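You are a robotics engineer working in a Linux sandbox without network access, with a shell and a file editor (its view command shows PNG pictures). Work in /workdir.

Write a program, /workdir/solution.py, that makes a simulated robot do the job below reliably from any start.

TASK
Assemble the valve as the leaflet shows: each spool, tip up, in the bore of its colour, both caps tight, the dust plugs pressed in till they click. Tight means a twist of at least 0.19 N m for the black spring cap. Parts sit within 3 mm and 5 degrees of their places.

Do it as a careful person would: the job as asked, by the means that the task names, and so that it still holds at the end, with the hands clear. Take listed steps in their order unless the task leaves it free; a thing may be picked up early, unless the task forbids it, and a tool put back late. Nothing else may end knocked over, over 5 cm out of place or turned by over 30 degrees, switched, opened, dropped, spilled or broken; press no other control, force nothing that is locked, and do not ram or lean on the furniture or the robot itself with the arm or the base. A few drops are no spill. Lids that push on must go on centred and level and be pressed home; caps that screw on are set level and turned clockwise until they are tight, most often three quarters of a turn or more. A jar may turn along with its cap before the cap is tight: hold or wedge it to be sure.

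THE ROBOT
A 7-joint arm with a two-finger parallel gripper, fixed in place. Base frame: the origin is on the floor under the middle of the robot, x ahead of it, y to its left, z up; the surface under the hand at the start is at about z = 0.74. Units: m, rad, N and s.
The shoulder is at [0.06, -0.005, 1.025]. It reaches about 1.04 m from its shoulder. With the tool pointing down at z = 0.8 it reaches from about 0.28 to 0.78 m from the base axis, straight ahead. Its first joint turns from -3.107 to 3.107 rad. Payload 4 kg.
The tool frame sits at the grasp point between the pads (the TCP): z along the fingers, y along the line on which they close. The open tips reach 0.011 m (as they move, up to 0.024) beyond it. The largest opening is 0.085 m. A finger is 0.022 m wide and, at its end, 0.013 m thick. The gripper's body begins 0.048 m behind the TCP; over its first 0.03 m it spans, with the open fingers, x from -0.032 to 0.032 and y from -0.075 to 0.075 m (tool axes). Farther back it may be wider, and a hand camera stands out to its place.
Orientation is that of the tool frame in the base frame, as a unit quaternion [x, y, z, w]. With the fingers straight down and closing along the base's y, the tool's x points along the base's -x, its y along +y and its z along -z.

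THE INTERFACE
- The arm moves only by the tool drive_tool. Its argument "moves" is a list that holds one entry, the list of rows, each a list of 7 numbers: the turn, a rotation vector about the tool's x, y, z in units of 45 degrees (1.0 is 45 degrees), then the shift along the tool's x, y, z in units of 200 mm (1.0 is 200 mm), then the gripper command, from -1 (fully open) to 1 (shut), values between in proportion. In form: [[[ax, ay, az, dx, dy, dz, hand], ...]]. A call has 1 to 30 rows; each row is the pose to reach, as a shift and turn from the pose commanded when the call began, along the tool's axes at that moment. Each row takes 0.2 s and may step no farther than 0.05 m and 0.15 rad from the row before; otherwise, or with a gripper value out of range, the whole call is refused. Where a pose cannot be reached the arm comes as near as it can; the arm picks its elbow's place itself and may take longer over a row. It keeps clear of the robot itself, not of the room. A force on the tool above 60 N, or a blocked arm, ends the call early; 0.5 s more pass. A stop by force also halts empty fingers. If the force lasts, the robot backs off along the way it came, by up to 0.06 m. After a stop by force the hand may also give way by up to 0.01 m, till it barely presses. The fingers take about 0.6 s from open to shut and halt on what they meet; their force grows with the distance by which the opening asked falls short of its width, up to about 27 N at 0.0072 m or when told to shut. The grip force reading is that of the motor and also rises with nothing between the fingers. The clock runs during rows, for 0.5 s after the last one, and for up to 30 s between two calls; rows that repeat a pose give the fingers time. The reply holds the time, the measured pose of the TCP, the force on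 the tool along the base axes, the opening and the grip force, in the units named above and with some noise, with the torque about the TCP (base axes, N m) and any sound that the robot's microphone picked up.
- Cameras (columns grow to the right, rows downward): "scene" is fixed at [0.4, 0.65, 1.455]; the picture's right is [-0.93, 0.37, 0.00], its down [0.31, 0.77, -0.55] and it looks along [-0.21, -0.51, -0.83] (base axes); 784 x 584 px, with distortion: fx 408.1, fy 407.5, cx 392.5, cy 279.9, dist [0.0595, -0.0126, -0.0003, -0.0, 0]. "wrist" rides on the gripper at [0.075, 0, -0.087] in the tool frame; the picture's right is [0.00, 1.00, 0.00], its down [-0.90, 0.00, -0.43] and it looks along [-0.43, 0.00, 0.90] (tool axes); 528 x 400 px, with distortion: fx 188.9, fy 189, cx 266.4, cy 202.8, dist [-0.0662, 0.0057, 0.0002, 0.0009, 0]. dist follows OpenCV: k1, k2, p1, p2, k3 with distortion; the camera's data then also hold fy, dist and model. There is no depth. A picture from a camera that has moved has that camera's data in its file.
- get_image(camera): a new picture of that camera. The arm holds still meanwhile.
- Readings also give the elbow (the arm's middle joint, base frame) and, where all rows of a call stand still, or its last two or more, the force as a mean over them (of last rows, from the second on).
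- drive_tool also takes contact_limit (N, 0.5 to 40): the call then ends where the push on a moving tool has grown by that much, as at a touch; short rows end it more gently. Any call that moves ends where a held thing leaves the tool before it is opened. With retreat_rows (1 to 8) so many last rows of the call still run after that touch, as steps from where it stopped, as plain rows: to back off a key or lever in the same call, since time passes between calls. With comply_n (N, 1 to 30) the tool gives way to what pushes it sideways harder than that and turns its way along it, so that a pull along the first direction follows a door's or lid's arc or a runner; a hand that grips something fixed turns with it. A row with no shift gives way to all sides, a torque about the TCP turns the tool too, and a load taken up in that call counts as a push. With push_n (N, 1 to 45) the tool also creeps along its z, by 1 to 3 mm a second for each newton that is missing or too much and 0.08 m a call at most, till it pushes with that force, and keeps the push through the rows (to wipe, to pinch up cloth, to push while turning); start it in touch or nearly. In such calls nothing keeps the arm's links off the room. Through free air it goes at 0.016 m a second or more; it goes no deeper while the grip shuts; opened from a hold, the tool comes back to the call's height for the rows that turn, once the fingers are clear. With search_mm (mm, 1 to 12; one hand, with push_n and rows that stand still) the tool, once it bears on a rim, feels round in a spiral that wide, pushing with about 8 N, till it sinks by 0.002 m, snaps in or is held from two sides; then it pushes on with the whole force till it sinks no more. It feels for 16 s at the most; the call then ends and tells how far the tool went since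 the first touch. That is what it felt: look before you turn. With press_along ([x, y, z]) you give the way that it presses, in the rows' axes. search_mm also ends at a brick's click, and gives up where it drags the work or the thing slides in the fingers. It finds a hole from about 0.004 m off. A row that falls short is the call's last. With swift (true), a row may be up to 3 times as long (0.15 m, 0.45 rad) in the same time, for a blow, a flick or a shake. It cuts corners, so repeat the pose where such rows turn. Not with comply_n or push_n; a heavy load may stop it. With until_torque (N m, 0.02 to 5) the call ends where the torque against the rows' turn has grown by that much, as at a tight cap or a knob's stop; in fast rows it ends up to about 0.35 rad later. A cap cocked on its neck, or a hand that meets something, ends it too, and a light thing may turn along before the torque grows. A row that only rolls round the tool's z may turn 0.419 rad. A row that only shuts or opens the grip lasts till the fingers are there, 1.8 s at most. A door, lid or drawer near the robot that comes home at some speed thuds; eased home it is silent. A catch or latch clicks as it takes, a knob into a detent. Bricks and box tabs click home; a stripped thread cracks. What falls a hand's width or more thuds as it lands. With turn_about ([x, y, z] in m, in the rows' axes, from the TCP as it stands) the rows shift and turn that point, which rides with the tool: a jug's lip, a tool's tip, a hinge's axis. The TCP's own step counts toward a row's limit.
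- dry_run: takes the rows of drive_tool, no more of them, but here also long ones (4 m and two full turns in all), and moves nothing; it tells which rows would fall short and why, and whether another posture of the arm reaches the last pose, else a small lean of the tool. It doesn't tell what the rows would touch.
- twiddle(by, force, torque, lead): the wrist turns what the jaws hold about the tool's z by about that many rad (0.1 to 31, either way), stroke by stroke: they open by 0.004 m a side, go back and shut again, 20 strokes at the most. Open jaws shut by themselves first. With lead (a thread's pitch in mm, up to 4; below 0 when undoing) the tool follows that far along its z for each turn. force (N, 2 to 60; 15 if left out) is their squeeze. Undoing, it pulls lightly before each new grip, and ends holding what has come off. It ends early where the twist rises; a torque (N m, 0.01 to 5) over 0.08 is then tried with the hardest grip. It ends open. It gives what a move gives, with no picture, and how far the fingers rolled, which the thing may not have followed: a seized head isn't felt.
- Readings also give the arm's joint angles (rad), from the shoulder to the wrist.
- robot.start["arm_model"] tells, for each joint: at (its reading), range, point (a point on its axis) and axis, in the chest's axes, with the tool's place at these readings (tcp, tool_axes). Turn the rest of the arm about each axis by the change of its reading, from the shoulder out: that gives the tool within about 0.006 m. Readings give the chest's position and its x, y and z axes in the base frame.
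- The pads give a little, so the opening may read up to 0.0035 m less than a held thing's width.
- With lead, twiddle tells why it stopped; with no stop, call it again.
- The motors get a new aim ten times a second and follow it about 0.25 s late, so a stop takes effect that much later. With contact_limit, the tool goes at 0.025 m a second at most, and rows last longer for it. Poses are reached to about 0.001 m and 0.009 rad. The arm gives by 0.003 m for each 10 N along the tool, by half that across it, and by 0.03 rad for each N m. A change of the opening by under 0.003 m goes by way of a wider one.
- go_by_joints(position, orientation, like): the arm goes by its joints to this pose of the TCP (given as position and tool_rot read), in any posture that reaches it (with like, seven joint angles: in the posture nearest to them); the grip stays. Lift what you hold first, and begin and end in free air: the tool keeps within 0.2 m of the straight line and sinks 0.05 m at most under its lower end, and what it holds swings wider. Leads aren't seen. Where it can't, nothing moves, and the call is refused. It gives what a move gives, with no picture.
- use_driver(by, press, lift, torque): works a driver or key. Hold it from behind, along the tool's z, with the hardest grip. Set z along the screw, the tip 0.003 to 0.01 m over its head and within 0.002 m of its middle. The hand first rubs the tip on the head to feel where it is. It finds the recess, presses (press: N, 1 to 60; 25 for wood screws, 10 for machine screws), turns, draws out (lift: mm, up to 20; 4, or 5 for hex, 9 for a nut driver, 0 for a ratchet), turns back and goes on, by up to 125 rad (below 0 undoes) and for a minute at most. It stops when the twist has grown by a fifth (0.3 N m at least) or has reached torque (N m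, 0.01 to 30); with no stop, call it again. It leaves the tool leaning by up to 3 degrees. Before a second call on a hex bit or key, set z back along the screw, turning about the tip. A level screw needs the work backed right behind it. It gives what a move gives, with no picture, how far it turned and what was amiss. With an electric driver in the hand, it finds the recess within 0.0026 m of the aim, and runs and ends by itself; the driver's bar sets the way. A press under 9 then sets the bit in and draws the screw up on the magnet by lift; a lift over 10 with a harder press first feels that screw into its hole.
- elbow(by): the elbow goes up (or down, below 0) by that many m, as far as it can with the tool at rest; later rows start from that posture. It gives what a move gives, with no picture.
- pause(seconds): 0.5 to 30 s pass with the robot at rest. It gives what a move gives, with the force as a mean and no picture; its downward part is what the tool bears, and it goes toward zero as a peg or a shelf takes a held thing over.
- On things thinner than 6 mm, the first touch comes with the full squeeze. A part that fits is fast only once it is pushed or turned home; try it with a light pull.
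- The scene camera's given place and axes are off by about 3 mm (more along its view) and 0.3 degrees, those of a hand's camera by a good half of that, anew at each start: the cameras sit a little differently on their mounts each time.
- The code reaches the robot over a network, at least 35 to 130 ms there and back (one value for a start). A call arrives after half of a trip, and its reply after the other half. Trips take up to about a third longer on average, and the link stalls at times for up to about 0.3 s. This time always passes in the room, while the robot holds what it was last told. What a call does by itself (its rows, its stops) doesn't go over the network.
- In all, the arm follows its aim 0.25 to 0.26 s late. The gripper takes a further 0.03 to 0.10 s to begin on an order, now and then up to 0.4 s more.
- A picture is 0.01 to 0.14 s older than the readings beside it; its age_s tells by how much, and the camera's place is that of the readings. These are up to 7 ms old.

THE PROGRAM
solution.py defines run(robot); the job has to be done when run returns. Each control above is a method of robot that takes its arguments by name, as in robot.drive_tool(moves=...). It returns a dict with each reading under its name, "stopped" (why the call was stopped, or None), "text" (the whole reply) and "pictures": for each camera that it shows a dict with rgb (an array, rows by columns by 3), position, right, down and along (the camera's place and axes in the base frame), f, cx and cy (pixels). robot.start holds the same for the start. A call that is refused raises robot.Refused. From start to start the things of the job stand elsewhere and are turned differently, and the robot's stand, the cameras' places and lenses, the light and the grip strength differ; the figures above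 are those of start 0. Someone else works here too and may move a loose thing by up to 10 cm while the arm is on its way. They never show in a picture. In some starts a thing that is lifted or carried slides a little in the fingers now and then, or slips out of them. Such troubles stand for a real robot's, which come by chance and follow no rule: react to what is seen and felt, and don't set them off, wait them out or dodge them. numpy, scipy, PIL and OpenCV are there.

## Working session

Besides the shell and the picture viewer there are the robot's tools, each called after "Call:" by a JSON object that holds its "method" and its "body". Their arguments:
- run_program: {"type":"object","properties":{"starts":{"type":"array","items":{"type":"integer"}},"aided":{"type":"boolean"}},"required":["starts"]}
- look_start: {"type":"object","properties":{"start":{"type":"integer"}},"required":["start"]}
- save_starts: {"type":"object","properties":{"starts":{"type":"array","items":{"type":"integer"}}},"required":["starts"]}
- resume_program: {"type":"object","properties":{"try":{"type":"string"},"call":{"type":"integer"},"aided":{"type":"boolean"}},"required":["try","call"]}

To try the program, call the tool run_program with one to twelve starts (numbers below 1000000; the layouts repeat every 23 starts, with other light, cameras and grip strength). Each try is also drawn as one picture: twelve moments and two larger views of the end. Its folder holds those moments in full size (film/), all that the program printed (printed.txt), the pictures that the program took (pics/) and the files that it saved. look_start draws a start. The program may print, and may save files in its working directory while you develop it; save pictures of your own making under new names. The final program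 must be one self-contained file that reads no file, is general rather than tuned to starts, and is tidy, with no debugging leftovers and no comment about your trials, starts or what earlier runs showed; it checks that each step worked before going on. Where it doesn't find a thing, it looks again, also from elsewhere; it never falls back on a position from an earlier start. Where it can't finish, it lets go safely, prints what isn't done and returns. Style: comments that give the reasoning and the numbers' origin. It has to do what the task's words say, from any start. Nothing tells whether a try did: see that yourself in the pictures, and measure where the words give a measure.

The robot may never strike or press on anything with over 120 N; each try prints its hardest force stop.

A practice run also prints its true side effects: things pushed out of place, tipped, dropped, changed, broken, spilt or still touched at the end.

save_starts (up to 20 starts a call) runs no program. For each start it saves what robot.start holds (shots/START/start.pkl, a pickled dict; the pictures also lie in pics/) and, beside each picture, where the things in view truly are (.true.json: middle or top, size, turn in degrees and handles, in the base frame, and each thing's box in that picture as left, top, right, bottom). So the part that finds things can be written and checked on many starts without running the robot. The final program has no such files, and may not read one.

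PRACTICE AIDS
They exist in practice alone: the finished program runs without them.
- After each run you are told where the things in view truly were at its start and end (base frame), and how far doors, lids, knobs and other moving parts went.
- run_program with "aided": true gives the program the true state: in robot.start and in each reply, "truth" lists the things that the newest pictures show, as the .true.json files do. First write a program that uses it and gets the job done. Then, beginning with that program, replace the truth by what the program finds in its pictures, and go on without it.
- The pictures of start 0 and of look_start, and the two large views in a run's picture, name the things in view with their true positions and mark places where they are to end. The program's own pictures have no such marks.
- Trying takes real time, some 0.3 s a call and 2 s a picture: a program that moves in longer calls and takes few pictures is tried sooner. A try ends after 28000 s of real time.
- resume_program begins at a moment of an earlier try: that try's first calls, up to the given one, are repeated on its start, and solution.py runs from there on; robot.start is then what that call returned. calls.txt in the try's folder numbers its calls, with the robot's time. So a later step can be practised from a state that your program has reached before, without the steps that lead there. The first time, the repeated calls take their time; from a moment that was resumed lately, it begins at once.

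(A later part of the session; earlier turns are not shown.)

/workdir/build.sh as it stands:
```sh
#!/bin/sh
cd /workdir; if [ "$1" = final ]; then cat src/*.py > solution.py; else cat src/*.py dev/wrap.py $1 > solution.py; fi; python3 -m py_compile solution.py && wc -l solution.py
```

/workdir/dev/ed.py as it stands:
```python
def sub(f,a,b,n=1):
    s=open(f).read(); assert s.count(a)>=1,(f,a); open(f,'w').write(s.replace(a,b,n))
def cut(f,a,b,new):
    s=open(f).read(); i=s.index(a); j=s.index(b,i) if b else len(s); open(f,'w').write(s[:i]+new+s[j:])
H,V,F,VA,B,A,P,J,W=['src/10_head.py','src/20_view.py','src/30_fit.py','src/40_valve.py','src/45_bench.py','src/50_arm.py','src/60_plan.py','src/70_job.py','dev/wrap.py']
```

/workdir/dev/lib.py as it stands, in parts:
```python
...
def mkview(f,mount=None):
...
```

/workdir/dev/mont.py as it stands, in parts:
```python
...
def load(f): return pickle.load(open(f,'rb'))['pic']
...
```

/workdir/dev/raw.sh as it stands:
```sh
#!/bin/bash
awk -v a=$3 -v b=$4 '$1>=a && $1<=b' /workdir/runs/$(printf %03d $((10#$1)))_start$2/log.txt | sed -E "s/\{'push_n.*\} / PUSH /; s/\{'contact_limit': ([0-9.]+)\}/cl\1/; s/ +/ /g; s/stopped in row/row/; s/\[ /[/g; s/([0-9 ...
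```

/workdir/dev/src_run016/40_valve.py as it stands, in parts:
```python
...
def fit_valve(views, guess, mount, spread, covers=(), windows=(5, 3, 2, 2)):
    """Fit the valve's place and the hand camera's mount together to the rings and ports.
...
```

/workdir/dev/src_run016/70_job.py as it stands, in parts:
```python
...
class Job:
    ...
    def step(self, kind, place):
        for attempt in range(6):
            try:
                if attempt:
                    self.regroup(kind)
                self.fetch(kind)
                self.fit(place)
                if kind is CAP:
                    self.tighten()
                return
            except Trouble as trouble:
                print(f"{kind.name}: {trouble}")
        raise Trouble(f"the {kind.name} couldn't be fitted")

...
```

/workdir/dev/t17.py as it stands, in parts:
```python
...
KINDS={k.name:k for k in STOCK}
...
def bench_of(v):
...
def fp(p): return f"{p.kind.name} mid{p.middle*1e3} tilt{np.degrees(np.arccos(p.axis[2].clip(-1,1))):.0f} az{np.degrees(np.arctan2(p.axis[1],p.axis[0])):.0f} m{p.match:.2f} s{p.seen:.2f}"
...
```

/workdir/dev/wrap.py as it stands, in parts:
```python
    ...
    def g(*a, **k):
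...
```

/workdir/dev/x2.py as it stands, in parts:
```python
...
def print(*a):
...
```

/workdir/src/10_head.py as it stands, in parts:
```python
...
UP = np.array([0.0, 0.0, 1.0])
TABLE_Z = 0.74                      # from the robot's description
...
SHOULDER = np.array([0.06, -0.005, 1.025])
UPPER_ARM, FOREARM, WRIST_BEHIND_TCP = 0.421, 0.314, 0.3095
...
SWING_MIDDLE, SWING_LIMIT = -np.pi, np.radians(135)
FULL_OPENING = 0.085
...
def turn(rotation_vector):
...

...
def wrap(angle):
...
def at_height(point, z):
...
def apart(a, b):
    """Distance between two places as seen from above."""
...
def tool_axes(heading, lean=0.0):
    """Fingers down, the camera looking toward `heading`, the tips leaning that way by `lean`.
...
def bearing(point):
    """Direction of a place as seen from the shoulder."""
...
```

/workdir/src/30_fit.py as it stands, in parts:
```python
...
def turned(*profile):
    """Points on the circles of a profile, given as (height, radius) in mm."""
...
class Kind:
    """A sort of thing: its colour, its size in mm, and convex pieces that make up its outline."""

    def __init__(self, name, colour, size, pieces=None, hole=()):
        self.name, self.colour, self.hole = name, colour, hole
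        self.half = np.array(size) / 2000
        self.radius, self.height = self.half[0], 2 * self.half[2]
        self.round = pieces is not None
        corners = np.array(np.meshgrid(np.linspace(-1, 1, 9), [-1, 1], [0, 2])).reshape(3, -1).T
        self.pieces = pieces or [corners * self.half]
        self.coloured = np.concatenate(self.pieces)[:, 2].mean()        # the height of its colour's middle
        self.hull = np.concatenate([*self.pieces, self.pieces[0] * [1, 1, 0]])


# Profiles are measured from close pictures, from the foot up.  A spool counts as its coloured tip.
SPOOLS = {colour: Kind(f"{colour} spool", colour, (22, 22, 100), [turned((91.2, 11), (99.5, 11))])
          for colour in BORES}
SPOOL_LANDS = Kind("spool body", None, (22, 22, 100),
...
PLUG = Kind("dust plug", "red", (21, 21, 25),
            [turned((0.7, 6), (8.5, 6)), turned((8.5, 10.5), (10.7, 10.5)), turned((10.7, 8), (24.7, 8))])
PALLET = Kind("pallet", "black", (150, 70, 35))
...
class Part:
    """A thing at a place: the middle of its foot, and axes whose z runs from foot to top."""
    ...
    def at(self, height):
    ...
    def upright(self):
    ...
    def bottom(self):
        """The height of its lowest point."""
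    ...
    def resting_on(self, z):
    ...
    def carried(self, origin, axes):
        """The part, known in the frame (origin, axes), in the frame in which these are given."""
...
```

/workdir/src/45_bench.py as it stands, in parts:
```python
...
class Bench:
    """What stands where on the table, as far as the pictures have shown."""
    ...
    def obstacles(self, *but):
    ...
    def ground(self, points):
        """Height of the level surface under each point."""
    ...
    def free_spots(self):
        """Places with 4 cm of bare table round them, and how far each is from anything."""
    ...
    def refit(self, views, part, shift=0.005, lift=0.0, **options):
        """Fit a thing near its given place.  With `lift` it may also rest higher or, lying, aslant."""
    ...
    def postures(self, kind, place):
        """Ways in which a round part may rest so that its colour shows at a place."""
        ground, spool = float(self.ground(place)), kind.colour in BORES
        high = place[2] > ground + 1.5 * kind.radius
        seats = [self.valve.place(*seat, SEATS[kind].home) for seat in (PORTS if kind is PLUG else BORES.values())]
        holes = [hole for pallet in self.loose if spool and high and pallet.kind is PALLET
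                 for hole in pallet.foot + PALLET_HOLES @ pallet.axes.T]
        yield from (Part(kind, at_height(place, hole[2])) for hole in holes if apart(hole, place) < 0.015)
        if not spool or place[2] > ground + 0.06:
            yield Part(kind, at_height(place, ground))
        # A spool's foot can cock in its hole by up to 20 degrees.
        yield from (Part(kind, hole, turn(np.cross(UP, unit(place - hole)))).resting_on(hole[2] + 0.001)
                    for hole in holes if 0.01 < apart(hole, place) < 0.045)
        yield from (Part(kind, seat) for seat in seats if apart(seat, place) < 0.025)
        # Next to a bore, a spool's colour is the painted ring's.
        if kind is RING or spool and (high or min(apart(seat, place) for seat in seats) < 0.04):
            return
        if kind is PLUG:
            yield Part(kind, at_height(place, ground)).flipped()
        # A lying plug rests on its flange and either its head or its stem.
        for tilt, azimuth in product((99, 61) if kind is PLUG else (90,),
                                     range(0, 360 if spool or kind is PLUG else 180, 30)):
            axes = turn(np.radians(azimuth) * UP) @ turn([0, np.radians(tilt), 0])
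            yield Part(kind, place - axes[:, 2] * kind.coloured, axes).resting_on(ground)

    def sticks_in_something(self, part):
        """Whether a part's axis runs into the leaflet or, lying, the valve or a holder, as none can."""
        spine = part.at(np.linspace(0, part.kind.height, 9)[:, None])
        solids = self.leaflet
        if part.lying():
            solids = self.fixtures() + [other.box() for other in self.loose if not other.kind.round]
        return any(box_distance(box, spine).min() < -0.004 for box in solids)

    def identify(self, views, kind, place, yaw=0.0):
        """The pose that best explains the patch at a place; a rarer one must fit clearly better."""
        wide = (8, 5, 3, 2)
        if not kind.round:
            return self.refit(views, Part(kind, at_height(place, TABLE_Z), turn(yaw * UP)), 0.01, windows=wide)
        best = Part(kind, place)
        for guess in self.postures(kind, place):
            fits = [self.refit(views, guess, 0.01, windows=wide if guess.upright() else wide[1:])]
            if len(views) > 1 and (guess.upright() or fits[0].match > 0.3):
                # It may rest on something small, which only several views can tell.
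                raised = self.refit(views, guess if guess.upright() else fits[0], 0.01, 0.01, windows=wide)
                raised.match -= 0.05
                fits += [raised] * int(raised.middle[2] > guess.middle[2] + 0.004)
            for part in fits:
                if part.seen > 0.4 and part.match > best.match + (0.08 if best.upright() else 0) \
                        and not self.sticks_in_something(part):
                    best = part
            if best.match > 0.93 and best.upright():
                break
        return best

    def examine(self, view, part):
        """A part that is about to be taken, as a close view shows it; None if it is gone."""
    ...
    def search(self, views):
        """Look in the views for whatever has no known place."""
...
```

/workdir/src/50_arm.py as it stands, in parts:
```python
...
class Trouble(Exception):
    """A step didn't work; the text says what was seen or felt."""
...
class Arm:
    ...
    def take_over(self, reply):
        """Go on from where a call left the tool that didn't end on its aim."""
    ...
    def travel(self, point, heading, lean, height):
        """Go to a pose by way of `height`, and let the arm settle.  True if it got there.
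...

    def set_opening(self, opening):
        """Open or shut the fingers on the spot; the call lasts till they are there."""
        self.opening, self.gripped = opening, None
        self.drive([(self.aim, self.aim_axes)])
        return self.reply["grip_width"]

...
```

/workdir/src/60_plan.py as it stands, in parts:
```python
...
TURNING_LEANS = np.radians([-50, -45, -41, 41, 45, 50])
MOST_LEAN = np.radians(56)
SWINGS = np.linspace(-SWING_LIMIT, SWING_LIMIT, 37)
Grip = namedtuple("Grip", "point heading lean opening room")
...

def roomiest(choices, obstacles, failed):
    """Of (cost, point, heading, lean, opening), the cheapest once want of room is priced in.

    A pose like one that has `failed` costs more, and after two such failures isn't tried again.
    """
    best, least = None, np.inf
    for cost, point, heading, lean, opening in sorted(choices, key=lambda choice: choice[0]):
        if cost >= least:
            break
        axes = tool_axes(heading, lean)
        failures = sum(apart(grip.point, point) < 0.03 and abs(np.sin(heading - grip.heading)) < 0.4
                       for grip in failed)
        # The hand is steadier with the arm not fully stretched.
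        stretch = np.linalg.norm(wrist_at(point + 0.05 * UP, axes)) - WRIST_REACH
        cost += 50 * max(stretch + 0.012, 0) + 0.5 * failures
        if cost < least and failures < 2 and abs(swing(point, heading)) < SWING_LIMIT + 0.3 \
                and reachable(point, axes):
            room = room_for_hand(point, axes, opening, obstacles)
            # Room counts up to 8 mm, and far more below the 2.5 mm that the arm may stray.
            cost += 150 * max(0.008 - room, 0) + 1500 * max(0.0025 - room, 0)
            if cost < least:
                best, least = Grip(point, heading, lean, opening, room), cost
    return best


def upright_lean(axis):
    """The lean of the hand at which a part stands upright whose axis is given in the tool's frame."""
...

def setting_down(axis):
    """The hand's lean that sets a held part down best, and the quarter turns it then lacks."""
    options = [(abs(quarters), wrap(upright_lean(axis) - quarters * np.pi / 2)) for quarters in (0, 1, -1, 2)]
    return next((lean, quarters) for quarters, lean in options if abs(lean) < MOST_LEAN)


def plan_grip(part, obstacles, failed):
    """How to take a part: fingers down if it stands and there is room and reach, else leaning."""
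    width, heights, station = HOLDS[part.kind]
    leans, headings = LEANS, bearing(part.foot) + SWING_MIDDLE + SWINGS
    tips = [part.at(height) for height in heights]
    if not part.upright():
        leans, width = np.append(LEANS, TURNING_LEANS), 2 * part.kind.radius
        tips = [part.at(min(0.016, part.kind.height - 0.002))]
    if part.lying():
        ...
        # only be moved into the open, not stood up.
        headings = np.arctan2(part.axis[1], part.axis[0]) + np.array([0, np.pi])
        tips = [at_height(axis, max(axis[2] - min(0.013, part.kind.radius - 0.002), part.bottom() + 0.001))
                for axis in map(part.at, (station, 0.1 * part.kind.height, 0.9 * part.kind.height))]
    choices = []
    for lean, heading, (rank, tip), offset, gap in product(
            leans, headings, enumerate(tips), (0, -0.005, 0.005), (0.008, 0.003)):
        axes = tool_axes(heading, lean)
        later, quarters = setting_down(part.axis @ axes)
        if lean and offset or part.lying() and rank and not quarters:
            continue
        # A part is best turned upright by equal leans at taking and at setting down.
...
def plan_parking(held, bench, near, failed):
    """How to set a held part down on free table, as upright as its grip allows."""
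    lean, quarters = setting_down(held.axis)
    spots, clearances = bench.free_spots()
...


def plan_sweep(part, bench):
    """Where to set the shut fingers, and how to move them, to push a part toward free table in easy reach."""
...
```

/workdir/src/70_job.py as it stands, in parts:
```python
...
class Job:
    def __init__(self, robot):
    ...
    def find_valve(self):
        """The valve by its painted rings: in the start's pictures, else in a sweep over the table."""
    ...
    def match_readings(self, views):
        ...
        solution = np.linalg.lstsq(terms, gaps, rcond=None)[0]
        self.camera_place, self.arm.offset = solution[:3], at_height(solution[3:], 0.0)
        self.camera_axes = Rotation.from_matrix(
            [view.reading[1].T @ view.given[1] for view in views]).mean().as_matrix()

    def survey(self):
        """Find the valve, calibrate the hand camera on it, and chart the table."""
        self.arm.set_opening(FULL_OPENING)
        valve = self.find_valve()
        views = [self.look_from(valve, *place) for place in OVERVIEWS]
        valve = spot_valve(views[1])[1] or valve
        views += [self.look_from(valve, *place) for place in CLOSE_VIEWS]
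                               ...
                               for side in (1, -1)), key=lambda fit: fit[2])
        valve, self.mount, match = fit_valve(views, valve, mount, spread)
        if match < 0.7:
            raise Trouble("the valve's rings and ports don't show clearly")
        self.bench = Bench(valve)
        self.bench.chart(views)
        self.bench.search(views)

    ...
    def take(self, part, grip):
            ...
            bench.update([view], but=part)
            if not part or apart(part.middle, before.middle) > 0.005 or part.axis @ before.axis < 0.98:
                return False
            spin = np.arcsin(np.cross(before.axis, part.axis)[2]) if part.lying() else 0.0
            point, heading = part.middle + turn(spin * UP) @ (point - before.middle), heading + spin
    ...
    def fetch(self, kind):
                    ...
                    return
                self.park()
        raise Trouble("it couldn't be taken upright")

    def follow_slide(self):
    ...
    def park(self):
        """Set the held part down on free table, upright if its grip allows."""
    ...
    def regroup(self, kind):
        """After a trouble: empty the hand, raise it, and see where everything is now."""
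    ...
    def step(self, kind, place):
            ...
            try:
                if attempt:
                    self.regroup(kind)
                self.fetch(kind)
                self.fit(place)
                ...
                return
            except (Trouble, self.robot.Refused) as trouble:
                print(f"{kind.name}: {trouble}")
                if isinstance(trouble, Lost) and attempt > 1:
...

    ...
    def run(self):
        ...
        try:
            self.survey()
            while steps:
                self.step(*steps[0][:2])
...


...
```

```bash
cd /workdir && dev/raw.sh 21 33 1415 1560 190
```

```text
1416 d7 cl4 z0.7780 err[-0.43 -1.64 -0.26] F[0.9 0.1 0.2] w0.0157 
1419 d12 cl2.5 z0.7691 err[0.07 -1.74 2.19] F[0.1 0. 0.1] w0.0157 row 11: the force on the tool changed b 
1419 lower -> False
1420 d1 z0.7691 err[-0.03 -1.74 -0. ] F[0.27 0.21 0.32] w0.0335 
1421 d4 z0.7989 err[0.47 -1.64 -0.2 ] F[0.4 0.2 0.3] w0.0335 
1423 d7 z0.9210 err[-0.43 -0.54 -1. ] F[0.5 -0.45 0.42] w0.0335 
1423 let_go -> <dust plug [257 446 749.02] ax[-613 789.72] m0.00 s0.00>
1423 plan_grip -> <grip [235 473 766.64] sw58 lean45.0 op37 room14.6>
1423 >> take <dust plug [257 446 750.57] ax[-613 789.72] m0.00 s0.00> <grip [235 473 766.64] sw58 lean45.0 op37 room14.6>
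1428 d21 z0.8965 err[0.1 -0.06 -0.5 ] F[0.17 0.05 -0.15] w0.0378 
1428 pic 147
1428 examine -> <dust plug [254 446 752.04] ax[-591 790.87] m0.98 s1.00>
1430 d2 z0.8966 err[-0.42 -0.24 -0.4 ] F[-0.1 -0.6 0.1] w0.0378 
1434 d12 cl6 z0.8113 err[-0.92 -1.94 0.06] F[0.04 -0.07 0.16] w0.0378 
1434 pic 148
1434 examine -> <dust plug [254 446 752.04] ax[-599 785.07] m0.98 s1.00>
1436 d2 z0.8115 err[-0.76 -2.02 0.26] F[1. -0.1 0.3] w0.0378 
1437 d2 z0.8104 err[0.34 -0.02 -0.84] F[-0.1 0.6 -0.3] w0.0378 
1439 d4 cl6 z0.7783 err[0.34 -0.22 0.06] F[-0.2 -0.8 -0.3] w0.0378 
1440 d4 cl6 z0.7656 err[1.64 0.18 -0.64] F[-0.2 0.9 0.2] w0.0378 
1441 d2 z0.7660 err[1.64 0.38 -0.24] F[-0.1 0.14 -0.1 ] w0.0378 
1442 d2 z0.7659 err[0.54 0.18 -0.34] F[-0.1 0.7 0.5] w0.0378 
1444 d1 z0.7660 err[0.64 0.28 -0.24] F[0.06 0.15 -0.03] w0.0157 
1445 d6 cl15 z0.7964 err[-0.86 0.18 0.16] F[0. 0. 0.2] w0.0157 
1445 >> park 
1445 plan_parking -> <grip [267 450 772.18] sw92 lean-53.7 op33 room14.9>
1449 SLIP d41 [233 475 925 ] row 9: the held thing left the tool; the commanded pose is now the measured one 
1449 !! park Trouble('it slipped out of the fingers')
1449 PRINT dust plug: it slipped out of the fingers
1449 >> regroup dust plug
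1450 d4 z0.9543 err[0.3 1.1 -1.3] F[0.4 -0.6 0.3] w0.0002 
1451 d3 z0.9591 err[0.2 0.5 -1.5] F[-0.35 -0.19 0.06] w0.0002 
1451 >> seek dust plug
1458 d28 z1.0205 err[-1.38 -0.88 1.94] F[0.18 -0.23 0.14] w0.0855 
1458 pic 149
1462 d16 z0.9770 err[-1.7 0.48 0.65] F[-0.03 -0.2 0.01] w0.0855 
1462 pic 150
1466 d16 z1.0178 err[0.14 0.13 -0.76] F[0.02 0.04 -0.07] w0.0855 
1466 pic 151
1466 found <dust plug [216 495 752.04] ax[615 -772.61] m0.98 s2.00>
1466 plan_grip -> <grip [238 467 765.73] sw-121 lean45.0 op37 room13.7>
1466 >> take <dust plug [216 495 752.04] ax[615 -772.61] m0.98 s2.00> <grip [238 467 765.73] sw-121 lean45.0 op37 room13.7>
1476 d30 z0.8959 err[0.1 -0.56 -1.1 ] F[-0.32 0.06 -0.02] w0.0376 
1476 pic 152
1476 examine -> <dust plug [215 495 752.04] ax[610 -776.72] m0.95 s1.00>
1477 d2 z0.8962 err[-0.17 -0.46 -0.8 ] F[0.1 -0.6 -0.9] w0.0376 
1481 d12 cl6 z0.8095 err[-0.37 -1.06 -1.23] F[0.19 -0.01 -0.27] w0.0376 
1481 pic 153
1481 examine -> <dust plug [216 495 752.04] ax[602 -782.27] m1.00 s1.00>
1483 d2 z0.8098 err[-0.65 -1.44 -0.93] F[-0.6 -0.2 0.6] w0.0376 
1484 d2 z0.8098 err[0.25 -0.04 -0.93] F[-0.7 -0.2 1.2] w0.0376 
1486 d4 cl6 z0.7773 err[0.85 0.46 -0.43] F[0.3 -0.1 -0.5] w0.0376 
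1487 d4 cl6 z0.7654 err[0.75 0.56 -0.33] F[-1. -0.6 0.2] w0.0376 
1488 d2 z0.7654 err[0.55 0.46 -0.33] F[-0.1 0.09 0.16] w0.0376 
1489 d1 z0.7656 err[0.65 0.56 -0.13] F[0.02 0.08 0.36] w0.0154 
1491 d6 cl15 z0.7958 err[0.75 -0.54 0.07] F[-0.6 -0.3 -0.3] w0.0154 
1491 >> park 
1491 plan_parking -> <grip [267 450 772.23] sw92 lean-54.1 op33 room14.2>
1494 SLIP d63 [238 467 921 ] row 8: the held thing left the tool; the commanded pose is now the measured one 
1494 !! park Trouble('it slipped out of the fingers')
1494 PRINT dust plug: it slipped out of the fingers
1494 >> regroup dust plug
1496 d4 z0.9512 err[0. -0.3 0.2] F[0.5 -0.3 -0.2] w0.0 
1497 d3 z0.9558 err[1. -0.1 -0.2] F[0.11 -0.16 0.23] w0.0 
1497 >> seek dust plug
1506 d38 z1.0176 err[0.52 0.32 -0.96] F[0.02 -0.26 0.17] w0.0849 
1506 pic 154
1510 d16 z0.9760 err[0.1 1.08 -0.35] F[0.14 0.21 -0.38] w0.0849 
1510 pic 155
1514 d16 z1.0187 err[-0.56 1.43 0.14] F[0.03 0.12 0.03] w0.0849 
1514 pic 156
1514 found <dust plug [248 452 765 ] ax[0. 0.] m0.96 s2.71>
1514 plan_grip -> <grip [242 461 773.73] sw51 lean45.0 op37 room21.7>
1514 >> take <dust plug [248 452 765 ] ax[0. 0.] m0.96 s2.71> <grip [242 461 773.73] sw51 lean45.0 op37 room21.7>
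1523 d24 z0.8977 err[-0.35 0.37 0.7 ] F[0.07 0.2 -0.03] w0.0377 
1523 pic 157
1523 examine -> <dust plug [248 452 765 ] ax[0. -0.] m0.93 s1.00>
1524 d2 z0.8976 err[-0.62 0.59 0.6 ] F[0. 0.2 -0.4] w0.0377 
1528 d11 cl6 z0.8180 err[-1.52 -0.51 -0.73] F[-0.15 -0.31 -0.34] w0.0377 
1528 pic 158
1528 examine -> <dust plug [248 452 765 ] ax[0. 0.] m1.00 s1.00>
1530 d2 z0.8181 err[-1.37 -0.54 -0.63] F[-0.7 -0.8 -0.2] w0.0377 
1531 d2 z0.8192 err[1.03 0.06 0.47] F[0.2 -0.2 -0.5] w0.0377 
1533 d4 cl6 z0.7855 err[-0.27 -0.24 -0.23] F[-0.5 -0.5 -0.8] w0.0377 
1534 d4 cl6 z0.7747 err[1.23 -0.14 0.97] F[-0.1 -0.5 -0.3] w0.0377 
1535 d2 z0.7748 err[1.13 -0.24 1.07] F[0.27 -0.11 0.25] w0.0377 
1536 d2 z0.7735 err[0.13 -0.34 -0.23] F[-0.4 0.4 -1. ] w0.0377 
1537 d1 z0.7735 err[0.13 -0.44 -0.23] F[0.22 0.11 0.07] w0.0209 
1539 d6 cl15 z0.8039 err[0.13 -0.74 0.17] F[-0.3 0.7 0. ] w0.0209 
1539 >> park 
1539 plan_parking -> <grip [266 444 761.17] sw77 lean-44.9 op33 room18.8>
1551 d39 z0.8000 err[-0.89 -1.49 -1.17] F[-0.07 -0.23 -0.15] w0.0209 
1551 pic 159
1554 d7 cl4 z0.7701 err[-0.19 -0.09 -0.25] F[0.8 -1. -0.2] w0.0209 
1556 d13 cl2.5 z0.7648 err[-0.69 0.21 7.38] F[0.1 0. 0.7] w0.0209 row 7: the force on the tool changed by 
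1556 lower -> False
1557 d1 z0.7648 err[-0.69 0.21 -0. ] F[0.15 0.04 -0.01] w0.0333 
1558 d4 z0.7946 err[-0.29 -0.09 -0.2 ] F[0.8 0.7 0.2] w0.0333 
```

```bash
cd /workdir && python3 dev/mont.py view/m.png 3 1 - runs/021_start25/009.pkl runs/021_start25/010.pkl runs/021_start25/011.pkl runs/021_start25/012.pkl runs/021_start25/013.pkl runs/021_start25/016.pkl && python3 dev/t17.py 21:25:9,10,11:blue 21:25:12:blue 21:25:13:blue
```

```text
21:25:9,10,11:blue truth [([0.296, 0.637, 0.778], 126, -22.0)]
  cand [279.55 600.27 751.  ] blue spool mid[293.89 641.   770.06] tilt115 az-111 m0.55 s3.00 5.0s
  cand [500.33 447.77 920.35] blue spool mid[494.44 441.51 875.  ] tilt0 az-55 m0.21 s1.49 5.2s
  cand [432.37 515.58 836.  ] blue spool mid[415.12 498.38 811.  ] tilt0 az61 m0.10 s3.00 5.3s
  cand [402.71 481.61 836.  ] blue spool mid[415.12 498.38 811.  ] tilt0 az61 m0.10 s3.00 5.5s
21:25:12:blue truth [([0.296, 0.637, 0.778], 126, -22.0)]
  cand [385.68 536.74 849.35] blue spool mid[390.63 528.94 804.  ] tilt0 az31 m0.19 s0.72 0.3s
  cand [417.5  534.66 836.  ] blue spool mid[417.5  534.66 886.  ] tilt0 az0 m0.00 s0.00 0.3s
  cand [392.04 538.87 845.  ] blue spool mid[396.95 536.78 804.  ] tilt0 az-40 m0.21 s1.00 0.3s
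  cand [385.71 515.53 836.  ] blue spool mid[385.71 515.53 886.  ] tilt0 az0 m0.00 s0.00 0.3s
21:25:13:blue truth [([0.296, 0.637, 0.778], 126, -22.0)]
  cand [409.   555.86 845.  ] blue spool mid[409.   555.86 895.  ] tilt0 az0 m0.00 s0.00 0.2s
  cand [421.75 534.66 836.  ] blue spool mid[421.75 534.66 886.  ] tilt0 az0 m0.00 s0.00 0.2s
```

View /workdir/view/m.png

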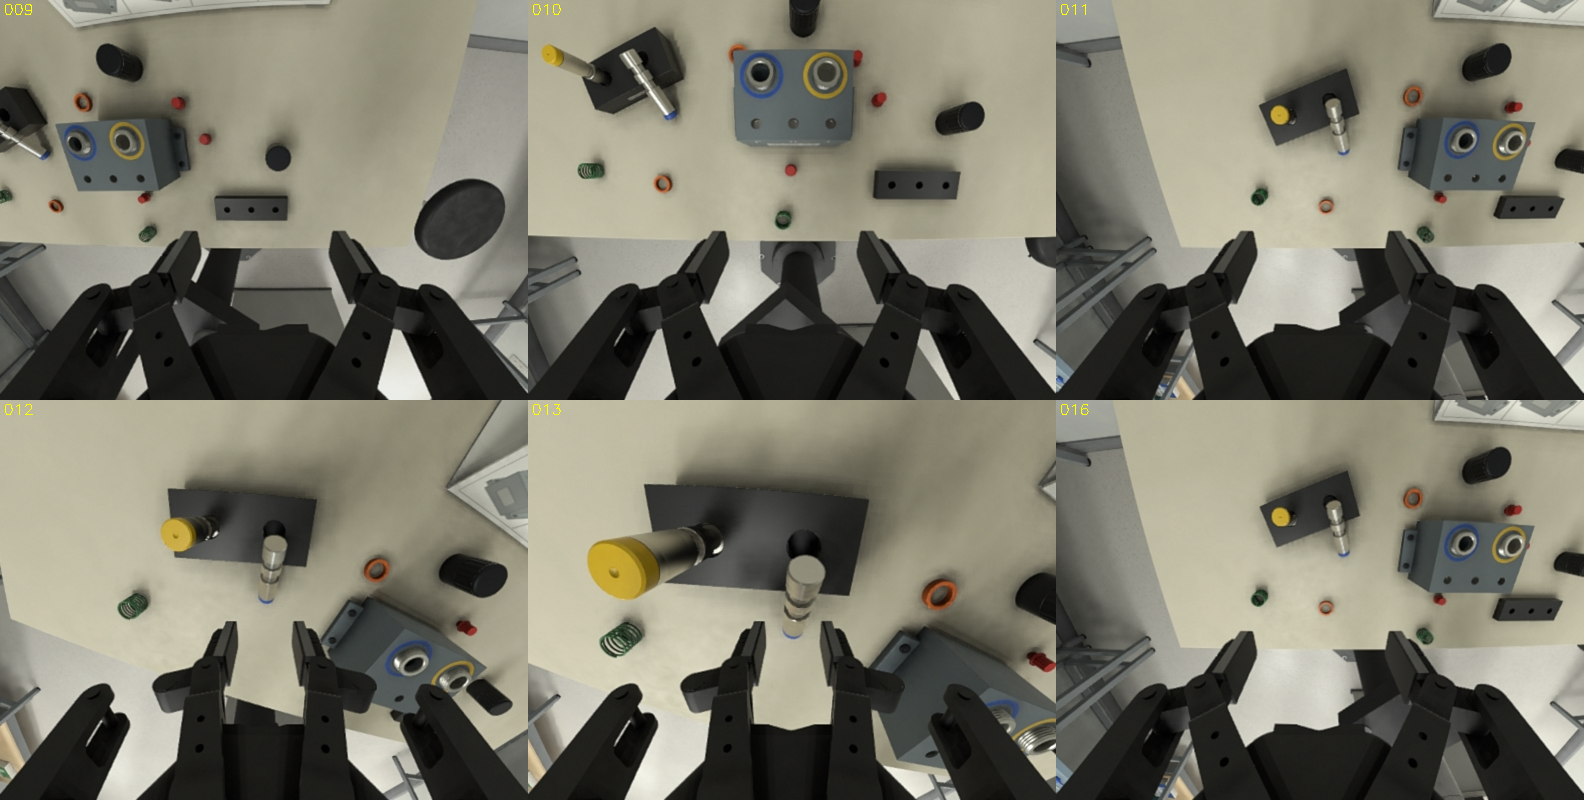

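```bash
cd /workdir && cat dev/t18.py; time python3 dev/t18.py 16 17 21 > /tmp/t18_before.txt; tail -100 /tmp/t18_before.txt | cut -c1-170
```

```text
# offline: first seek after each drop/slip/sweep, compared with truth
exec(open('dev/t17.py').read().split("if __name__")[0])
from multiprocessing import Pool
import re
def episodes(d):
    L=open(d+'/log.txt').read().split('\n'); kind=None; out=[]; fresh=False
    for i,l in enumerate(L):
        if 'DROP' in l or 'slipped' in l or '>> sweep' in l: fresh=True
        if '>> seek' in l and fresh:
            fresh=False; kind=l.split('>> seek')[1].strip(); ns=[int(x.split()[-1]) for x in L[i:i+16] if ' pic ' in x][:3]
            if len(ns)==3: out.append((d,kind,ns))
    return out
def one(e):
    d,kn,ns=e; kind=KINDS[kn]; V=[mkview(f'{d}/{n:03d}.pkl') for n in ns]; b=bench_of(V[0]); T=[]
    for v in V[::-1]:
        for t in things(v):
            if kind.colour in t['name'] and 'rack' not in t['name'] and all(apart(t['centre'],o['centre'])>.012 for o in T): T.append(t)
    known=[p for p in b.loose+b.fitted if p.kind is kind]; T=[t for t in T if all(apart(t['centre'],p.middle)>.01 for p in known) and t['centre'][2]>.7]
    before=list(b.loose); t0=time.time(); b.missing=lambda k,m=b.missing: m(k) if k is kind else 0; b.search(V); new=[p for p in b.loose if p not in before]
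    if not T and not new: return None
    o=f"{d[5:8]}:{d[14:]}:{','.join(map(str,ns))}:{kind.name.split()[0] if kind.colour in BORES else kind.name.split()[-1]}"
    if not new: return o+f" MISS {[(t['centre'],t['tilt']) for t in T]}"
    p=new[0]
    if not T: return o+' FALSE '+fp(p)
    t=min(T,key=lambda t:apart(t['centre'],p.middle)); err=np.linalg.norm(p.middle-t['centre'])*1e3; tilt=np.degrees(np.arccos(p.axis[2].clip(-1,1))); dt=abs(tilt-t['tilt'])
    if kind in(RING,SPRING): dt=min(dt,abs(180-tilt-t['tilt']))
    return o+(f" BAD e{err:.0f} true {t['centre']} t{t['tilt']} got {fp(p)} {len(T)}" if err>3.5 or dt>8 else f" ok t{t['tilt']} m{p.match:.2f} {time.time()-t0:.0f}s")
if __name__=='__main__':
    E=[e for r in sys.argv[1:] for d in sorted(glob.glob(f'runs/{int(r):03d}_start*')) for e in episodes(d)[:14]]
    with Pool(2) as P: R=[r for r in P.map(one,E,1) if r]
    print(len(R)); print('\n'.join(r for r in R if ' ok ' not in r)); print(' | '.join(r.split(':')[-1].replace(' ok','') for r in R if ' ok ' in r))
155
016:15:126,127,128:spring BAD e2 true [0.156, 0.405, 0.754] t90 got spring mid[154.58 403.87 755.  ] tilt0 az-14 m0.53 s2.03 1
016:16:110,111,112:plug MISS [([0.421, 0.402, 0.75], 100)]
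017:15:73,74,75:plug MISS [([0.687, 0.521, 0.754], 61)]
021:23:29,30,31:yellow MISS [([0.599, -0.022, 0.79], 0)]
021:25:9,10,11:blue BAD e9 true [0.296, 0.637, 0.778] t126 got blue spool mid[293.89 641.   770.06] tilt115 az-111 m0.55 s3.00 1
021:31:20,21,22:blue MISS [([0.559, 0.012, 0.79], 0)]
021:31:35,36,37:yellow BAD e24 true [0.34, 0.682, 0.825] t0 got yellow spool mid[348.41 688.05 803.  ] tilt0 az81 m0.98 s1.00 1
yellow t90 m0.80 9s | yellow t90 m0.67 10s | cap t0 m0.70 5s | cap t90 m0.99 2s | blue t90 m0.71 8s | yellow t0 m0.81 0s | ring t0 m0.63 0s | spring t0 m0.75 2s | spring 
real	5m21.014s
user	10m14.531s
sys	0m12.175s
```

```bash
cd /workdir && cat > /tmp/e.py <<'EOF'
exec(open('/workdir/dev/ed.py').read())
# slope fit
sub(B, '''                # It may rest on something small, which only several views can tell.
                raised = self.refit(views, guess if guess.upright() else fits[0], 0.01, 0.01, windows=wide)
                raised.match -= 0.05
                fits += [raised] * int(raised.middle[2] > guess.middle[2] + 0.004)
''', '''                # It may rest on something small or lean on an edge, which only several views can tell.
                propped = self.refit(views, guess if guess.upright() else fits[0], 0.01, 0.01, windows=wide)
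                if abs(propped.axis[2] - guess.axis[2]) > 0.2:
                    propped = self.refit(views, propped, 0.005, 0.005)
                propped.match -= 0.05
                if propped.bottom() > TABLE_Z - 0.004 and (
                        propped.middle[2] > guess.middle[2] + 0.004 or abs(propped.axis[2] - guess.axis[2]) > 0.2):
                    fits.append(propped)
''')
EOF
python3 /tmp/e.py; python3 dev/t17.py 21:25:9,10,11:blue 21:25:14,15,16:blue | cut -c1-150
```

```text
21:25:9,10,11:blue truth [([0.296, 0.637, 0.778], 126, -22.0)]
  cand [279.55 600.27 751.  ] blue spool mid[293.87 641.37 769.6 ] tilt116 az-111 m0.58 s3.00 4.4s
  cand [500.33 447.77 920.35] blue spool mid[494.44 441.51 875.  ] tilt0 az-55 m0.21 s1.49 4.5s
  cand [432.37 515.58 836.  ] blue spool mid[415.12 498.38 811.  ] tilt0 az61 m0.10 s3.00 4.6s
  cand [402.71 481.61 836.  ] blue spool mid[415.12 498.38 811.  ] tilt0 az61 m0.10 s3.00 4.7s
21:25:14,15,16:blue truth [([0.296, 0.637, 0.778], 126, -22.0)]
  cand [279.55 600.27 751.  ] blue spool mid[296.29 636.64 777.47] tilt126 az-117 m0.64 s3.00 4.2s
  cand [432.37 515.58 836.  ] blue spool mid[416.49 498.4  811.  ] tilt0 az55 m0.09 s3.00 4.3s
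  cand [398.47 485.85 836.  ] blue spool mid[416.49 498.4  811.  ] tilt0 az55 m0.09 s3.00 4.4s
  cand [502.45 445.65 920.35] blue spool mid[495.39 441.61 875.  ] tilt0 az-65 m0.26 s1.54 4.5s
```

```bash
cd /workdir && cat > /tmp/e.py <<'EOF'
exec(open('/workdir/dev/ed.py').read())
sub(B, '''        # A lying plug rests on its flange and either its head or its stem.
        for tilt, azimuth in product((99, 61) if kind is PLUG else (90,),
                                     range(0, 360 if spool or kind is PLUG else 180, 30)):
            axes = turn(np.radians(azimuth) * UP) @ turn([0, np.radians(tilt), 0])
            yield Part(kind, place - axes[:, 2] * kind.coloured, axes).resting_on(ground)
''', '''        # A lying plug rests on its flange and either its head or its stem; a spool's foot may be
        # propped up on the edge of a holder.
        for tilt, azimuth in product((99, 61) if kind is PLUG else (90, 125) if spool else (90,),
                                     range(0, 360 if spool or kind is PLUG else 180, 30)):
            axes = turn(np.radians(azimuth) * UP) @ turn([0, np.radians(tilt), 0])
            part = Part(kind, place - axes[:, 2] * kind.coloured, axes).resting_on(ground)
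            if tilt < 100 or self.ground(part.at(0.02)) > ground:
                yield part
''')
EOF
python3 /tmp/e.py; python3 dev/t17.py 21:25:9,10,11:blue 21:25:14,15,16:blue | cut -c1-150
cat > /tmp/t.py <<'EOF'
exec(open('dev/t17.py').read().split("if __name__")[0])
V=[mkview(f'runs/021_start25/{n:03d}.pkl') for n in (9,10,11)]; b=bench_of(V[0]); k=SPOOLS['blue']
b.search(V); p=[p for p in b.loose if p.kind is k][0]; print(fp(p))
t=time.time(); g=plan_grip(p,b.obstacles(p),[]); print(g,np.degrees(g.lean),time.time()-t, setting_down(p.axis@tool_axes(g.heading,g.lean)))
for n in (12,13):
    p=b.examine(mkview(f'runs/021_start25/{n:03d}.pkl'),p); print(p and fp(p))
EOF
python3 /tmp/t.py
```

```text
21:25:9,10,11:blue truth [([0.296, 0.637, 0.778], 126, -22.0)]
  cand [279.55 600.27 751.  ] blue spool mid[296.18 636.69 777.4 ] tilt125 az-116 m0.68 s3.00 5.4s
  cand [500.33 447.77 920.35] blue spool mid[494.44 441.51 875.  ] tilt0 az-55 m0.21 s1.49 5.5s
  cand [432.37 515.58 836.  ] blue spool mid[415.12 498.38 811.  ] tilt0 az61 m0.10 s3.00 5.6s
  cand [402.71 481.61 836.  ] blue spool mid[415.12 498.38 811.  ] tilt0 az61 m0.10 s3.00 5.7s
21:25:14,15,16:blue truth [([0.296, 0.637, 0.778], 126, -22.0)]
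  cand [279.55 600.27 751.  ] blue spool mid[296.42 636.8  777.4 ] tilt125 az-116 m0.69 s3.00 5.7s
  cand [432.37 515.58 836.  ] blue spool mid[416.49 498.4  811.  ] tilt0 az55 m0.09 s3.00 5.8s
  cand [398.47 485.85 836.  ] blue spool mid[416.49 498.4  811.  ] tilt0 az55 m0.09 s3.00 5.9s
  cand [502.45 445.65 920.35] blue spool mid[495.39 441.61 875.  ] tilt0 az-65 m0.26 s1.54 6.0s
blue spool mid[296.18 636.69 777.4 ] tilt125 az-116 m0.68 s3.00
Grip(point=array([0.29, 0.62, 0.79]), heading=np.float64(-2.0326062789447215), lean=np.float64(-0.3665191429188092), opening=np.float64(0.038), room=np.float64(0.009271819781267926)) -21.0 0.046254873275756836 (np.float64(0.24434609574368338), 1)
blue spool mid[296.13 636.27 777.4 ] tilt125 az-117 m0.50 s1.00
None
```

```bash
cd /workdir && cat > /tmp/e.py <<'EOF'
exec(open('/workdir/dev/ed.py').read())
sub(A, '''    def set_opening(self, opening):''', '''    def face_forward(self):
        """Turn the shoulder round if it faces away from the hand: its joints are then near their ends.

        With the upper arm upright, joints 1 and 3 share an axis, so the hand stays put meanwhile.
        """
        direction = bearing(self.aim)
        if abs(wrap(self.reply["joint angles"][0] - direction)) > np.pi / 2:
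            point = SHOULDER + turn(direction * UP) @ [FOREARM, 0, UPPER_ARM - WRIST_BEHIND_TCP]
            self.travel(point, direction + SWING_MIDDLE, 0.0, point[2])
            self.take_over(self.robot.go_by_joints(position=self.reply["position"], orientation=self.reply["tool_rot"],
                                                   like=[direction, 0, 0, np.pi / 2, 0, np.pi / 2, 0]))

    def set_opening(self, opening):''')
sub(J, '''        self.arm.set_opening(FULL_OPENING)
        valve = self.find_valve()
''', '''        self.arm.set_opening(FULL_OPENING)
        self.arm.face_forward()
        valve = self.find_valve()
''')
sub(J, '''        self.camera_place, self.arm.offset = solution[:3], at_height(solution[3:], 0.0)
''', '''        self.camera_place = solution[:3]
        self.arm.offset += at_height(solution[3:], 0.0)
''')
sub(J, '''        valve, self.mount, match = fit_valve(views, valve, mount, spread)
        if match < 0.7:
            raise Trouble("the valve's rings and ports don't show clearly")
        self.bench = Bench(valve)
''', '''        valve, mount, match = fit_valve(views, valve, mount, spread)
        if match < 0.7:
            raise Trouble("the valve's rings and ports don't show clearly")
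        self.mount, self.bench = mount, Bench(valve)
''')
sub(J, '''                if attempt:
                    self.regroup(kind)
''', '''                if not self.bench:
                    self.survey()
                elif attempt:
                    self.regroup(kind)
''')
sub(J, '''            self.survey()
            while steps:''', '''            while steps:''')
sub(J, '''        except (Trouble, self.robot.Refused) as trouble:
            print(f"Stopped:''', '''        except Trouble as trouble:
            print(f"Stopped:''')
# parking
sub(F, '''    def __init__(self, name, colour, size, pieces=None, hole=()):
        self.name, self.colour, self.hole = name, colour, hole
''', '''    def __init__(self, name, colour, size, pieces=None, hole=(), tilts=(90,)):
        self.name, self.colour, self.hole = name, colour, hole
        self.tilts = np.radians(tilts)      # from upright, at which it may lie; the usual one first
''')
sub(F, '''SPOOLS = {colour: Kind(f"{colour} spool", colour, (22, 22, 100), [turned((91.2, 11), (99.5, 11))])
''', '''# A lying plug rests on its flange and its head or stem; a spool's foot may be propped on a holder.
SPOOLS = {colour: Kind(f"{colour} spool", colour, (22, 22, 100), [turned((91.2, 11), (99.5, 11))], tilts=(90, 125))
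''')
sub(F, '''turned((10.7, 8), (24.7, 8))])''', '''turned((10.7, 8), (24.7, 8))],
            tilts=(99, 61))''')
cut(B, '''        # A lying plug rests on its flange and either''', '''    def sticks_in_something''', '''        for tilt, azimuth in product(kind.tilts, range(0, 360 if spool or kind is PLUG else 180, 30)):
            axes = turn(np.radians(azimuth) * UP) @ turn([0, tilt, 0])
            part = Part(kind, place - axes[:, 2] * kind.coloured, axes).resting_on(ground)
            if not spool or tilt == kind.tilts[0] or self.ground(part.at(0.02)) > ground:
                yield part

''')
sub(P, '''def roomiest(choices, obstacles, failed):
    """Of (cost, point, heading, lean, opening), the cheapest once want of room is priced in.
''', '''def roomiest(choices, obstacles, failed, suits=lambda point, axes: True):
    """Of (cost, point, heading, lean, opening), the cheapest that suits, once want of room is priced in.
''')
sub(P, '''            if cost < least:
                best, least = Grip(''', '''            if cost < least and suits(point, axes):
                best, least = Grip(''')
cut(P, '''def setting_down(axis):''', '''def plan_grip''', '''def setting_down(kind, axis):
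    """The hand's lean that sets a held part down best, and the quarter turns it then lacks."""
    options = [(quarters, wrap(upright_lean(axis) - tilt))
               for quarters, tilt in ((0, 0), (1, kind.tilts[0]), (1, -kind.tilts[0]), (2, np.pi))]
    return next((lean, quarters) for quarters, lean in options if abs(lean) < MOST_LEAN)


''')
sub(P, '''setting_down(part.axis @ axes)''', '''setting_down(part.kind, part.axis @ axes)''')
cut(P, '''    lean, quarters = setting_down(held.axis)''', '''def plan_sweep''', '''    lean, quarters = setting_down(held.kind, held.axis)
    obstacles, choices = bench.obstacles(), []

    def can_go_on(point, axes):
        """What is still to be turned must lie so that the next grip turns it further."""
        part = held.carried(point, axes)
        grip = plan_grip(part, obstacles, failed)
        return grip and grip.room > 0.008 and \\
            setting_down(part.kind, part.axis @ tool_axes(grip.heading, grip.lean))[1] < max(quarters, 1)

    for spot, clearance in zip(*bench.free_spots()):
        # 0.5 m from the shoulder the hand can lean both ways; 0.1 m of clearance lets it.
        cost = 2 * apart(spot, near) + 6 * abs(apart(spot, SHOULDER) - 0.5) + 40 * max(0.1 - clearance, 0)
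        for spin in SWINGS[::2]:
            heading = bearing(spot) + SWING_MIDDLE + spin
            part = held.carried(np.zeros(3), tool_axes(heading, lean))
            choices.append((cost + 0.15 * abs(spin), at_height(spot - part.middle, TABLE_Z - part.bottom()),
                            heading, lean, min(2 * held.kind.radius + 0.012, FULL_OPENING)))
    return roomiest(choices, obstacles, failed, can_go_on)


''')
sub(J, '''            if not part or apart(part.middle, before.middle) > 0.005 or part.axis @ before.axis < 0.98:
                return False
''', '''            if not part or apart(part.middle, before.middle) > 0.005 or part.axis @ before.axis < 0.98 \\
                    or abs(part.axis[2] - before.axis[2]) > 0.1:
                return False
''')
sub(J, '''                    return
                self.park()
''', '''                    return
                if not part.upright() and setting_down(part.kind, self.held.axis)[1]:
                    self.failed.append(grip)        # so that it isn't laid down just there again
                self.park()
''')
EOF
python3 /tmp/e.py && ./build.sh && cat > /tmp/t.py <<'EOF'
exec(open('dev/t17.py').read().split("if __name__")[0])
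import re
for run,s in (('021',37),('021',33),('021',29),('021',31),('021',23),('017',14),('017',12),('017',1)):
  fs=sorted(glob.glob(f'runs/{run}_start{s}/[0-9]*.pkl'))[:170]
  b=None; n=0
  for f in fs:
    d=pickle.load(open(f,'rb'))
    if not d['held']: continue
    h=Part(KINDS[d['held'][0]],*d['held'][1:])
    lean,q=setting_down(h.kind,h.axis)
    if q==0 and abs(lean)<.5: continue
    n+=1
    if n>5: break
    v=mkview(f)
    if b is None: b=bench_of(v)
    b.loose=[Part(KINDS[a],f_,c) for a,f_,c in d['loose']]; b.fitted=[Part(KINDS[a],f_,c) for a,f_,c in d['fitted']]
    t=time.time(); g=plan_parking(h,b,v.tcp,[]); t=time.time()-t
    if not g: print(f,'NONE',t); continue
    p=h.carried(g.point,tool_axes(g.heading,g.lean)); g2=plan_grip(p,b.obstacles(),[])
    print(f[5:],h.kind.name,'q',q,'was',v.tcp[:2]*1e3,'now',g.point[:2]*1e3,'lean%.0f room%.0f next lean%.0f room%.0f  %.1fs'%(np.degrees(g.lean),g.room*1e3,np.degrees(g2.lean),g2.room*1e3,t))
EOF
python3 /tmp/t.py
```

```text
1715 solution.py
021_start37/014.pkl blue spool q 1 was [  5.5 622.4] now [ -2.9  628.04] lean-0 room39 next lean-35 room39  0.9s
021_start37/017.pkl blue spool q 0 was [ -4.  595.9] now [ -3.76 596.82] lean45 room28 next lean0 room73  0.9s
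021_start37/030.pkl yellow spool q 1 was [571.9 -28.9] now [590.42 -16.34] lean-0 room53 next lean41 room9  1.5s
021_start37/033.pkl yellow spool q 0 was [565.1  26.4] now [568.07  25.43] lean45 room24 next lean0 room103  1.1s
021_start37/070.pkl spring cap q 0 was [564.9   2.8] now [565.55  20.7 ] lean45 room32 next lean0 room69  1.6s
021_start33/047.pkl spring q 0 was [238.7 459.9] now [258.96 450.56] lean-45 room25 next lean0 room49  1.2s
021_start33/136.pkl dust plug q 0 was [269.2 452.5] now [267.18 450.49] lean-54 room14 next lean0 room62  1.1s
021_start33/146.pkl dust plug q 1 was [244.2 463.4] now [242.65 466.66] lean3 room52 next lean45 room14  2.4s
021_start33/159.pkl dust plug q 1 was [265.8 444.2] now [261.24 442.62] lean-36 room32 next lean45 room14  1.0s
021_start33/163.pkl dust plug q 0 was [188.3 474.5] now [188.43 473.09] lean-45 room40 next lean0 room63  1.7s
021_start29/014.pkl blue spool q 0 was [ 547.8 -122.3] now [ 546.77 -122.57] lean44 room62 next lean0 room90  1.2s
021_start29/027.pkl yellow spool q 0 was [ 539.4 -138.2] now [ 526.64 -168.7 ] lean-55 room68 next lean0 room105  1.4s
021_start29/111.pkl dust plug q 1 was [334.3 325.9] now [336.49 327.46] lean-0 room54 next lean45 room13  1.7s
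021_start29/114.pkl dust plug q 1 was [364.5 329.9] now [367.04 329.76] lean35 room20 next lean45 room13  1.0s
021_start29/117.pkl dust plug q 0 was [326.5 461.3] now [359.82 439.94] lean-54 room9 next lean0 room63  1.2s
021_start31/014.pkl blue spool q 1 was [562.4  20.5] now [566.97   4.35] lean-7 room52 next lean35 room39  1.5s
021_start31/017.pkl blue spool q 0 was [554.6  -0.1] now [552.1   -1.73] lean-45 room78 next lean0 room103  1.2s
021_start31/072.pkl spring cap q 0 was [178.3 469.8] now [177.73 471.96] lean-45 room45 next lean0 room44  1.3s
021_start23/023.pkl yellow spool q 1 was [589.6 -34.1] now [587.84 -15.86] lean-0 room53 next lean-35 room39  1.1s
021_start23/026.pkl yellow spool q 0 was [598.6 -38.8] now [599.4  -39.91] lean45 room62 next lean0 room103  0.8s
021_start23/078.pkl spring cap q 1 was [138.6 502.2] now [ 77.74 513.84] lean45 room19 next lean-41 room37  0.8s
021_start23/082.pkl spring cap q 0 was [ 66.3 500.9] now [ 66.44 500.07] lean45 room30 next lean0 room69  1.4s
017_start14/019.pkl blue spool q 0 was [  0.1 549.5] now [  0.57 548.42] lean-45 room78 next lean0 room128  1.1s
017_start12/014.pkl blue spool q 0 was [ 51.7 496.6] now [ 21.71 496.31] lean55 room35 next lean0 room99  1.1s
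017_start12/055.pkl spring q 1 was [553.   66.3] now [557.14  54.98] lean-50 room28 next lean45 room14  0.8s
017_start12/058.pkl spring q 0 was [555.7  20.6] now [555.89  20.93] lean-45 room37 next lean0 room49  1.4s
017_start12/066.pkl spring q 1 was [561.1  59.5] now [559.95  60.74] lean-21 room45 next lean35 room33  0.9s
017_start12/069.pkl spring q 0 was [556.2  19.5] now [555.79  20.38] lean-45 room37 next lean0 room49  1.3s
017_start1/026.pkl yellow spool q 1 was [142.7 512.5] now [125.47 518.69] lean0 room49 next lean35 room39  1.8s
017_start1/029.pkl yellow spool q 1 was [123.2 515.2] now [125.43 518.74] lean-0 room49 next lean35 room39  1.4s
017_start1/032.pkl yellow spool q 0 was [144.9 499. ] now [159.29 484.63] lean-45 room43 next lean0 room80  1.2s
```

```bash
cd /workdir && sed -i 's/^MOST_LEAN = np.radians(56)/MOST_LEAN = np.radians(57.5)        # beyond that the hand meets the table/' src/60_plan.py && grep -n MOST_LEAN src/*.py && ./build.sh dev/x2.py && (nohup python3 dev/t18.py 16 17 21 > /tmp/t18_after.txt 2>&1 &)
```

```text
src/60_plan.py:15:MOST_LEAN = np.radians(57.5)        # beyond that the hand meets the table
src/60_plan.py:98:    return next((lean, quarters) for quarters, lean in options if abs(lean) < MOST_LEAN)
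1751 solution.py
```

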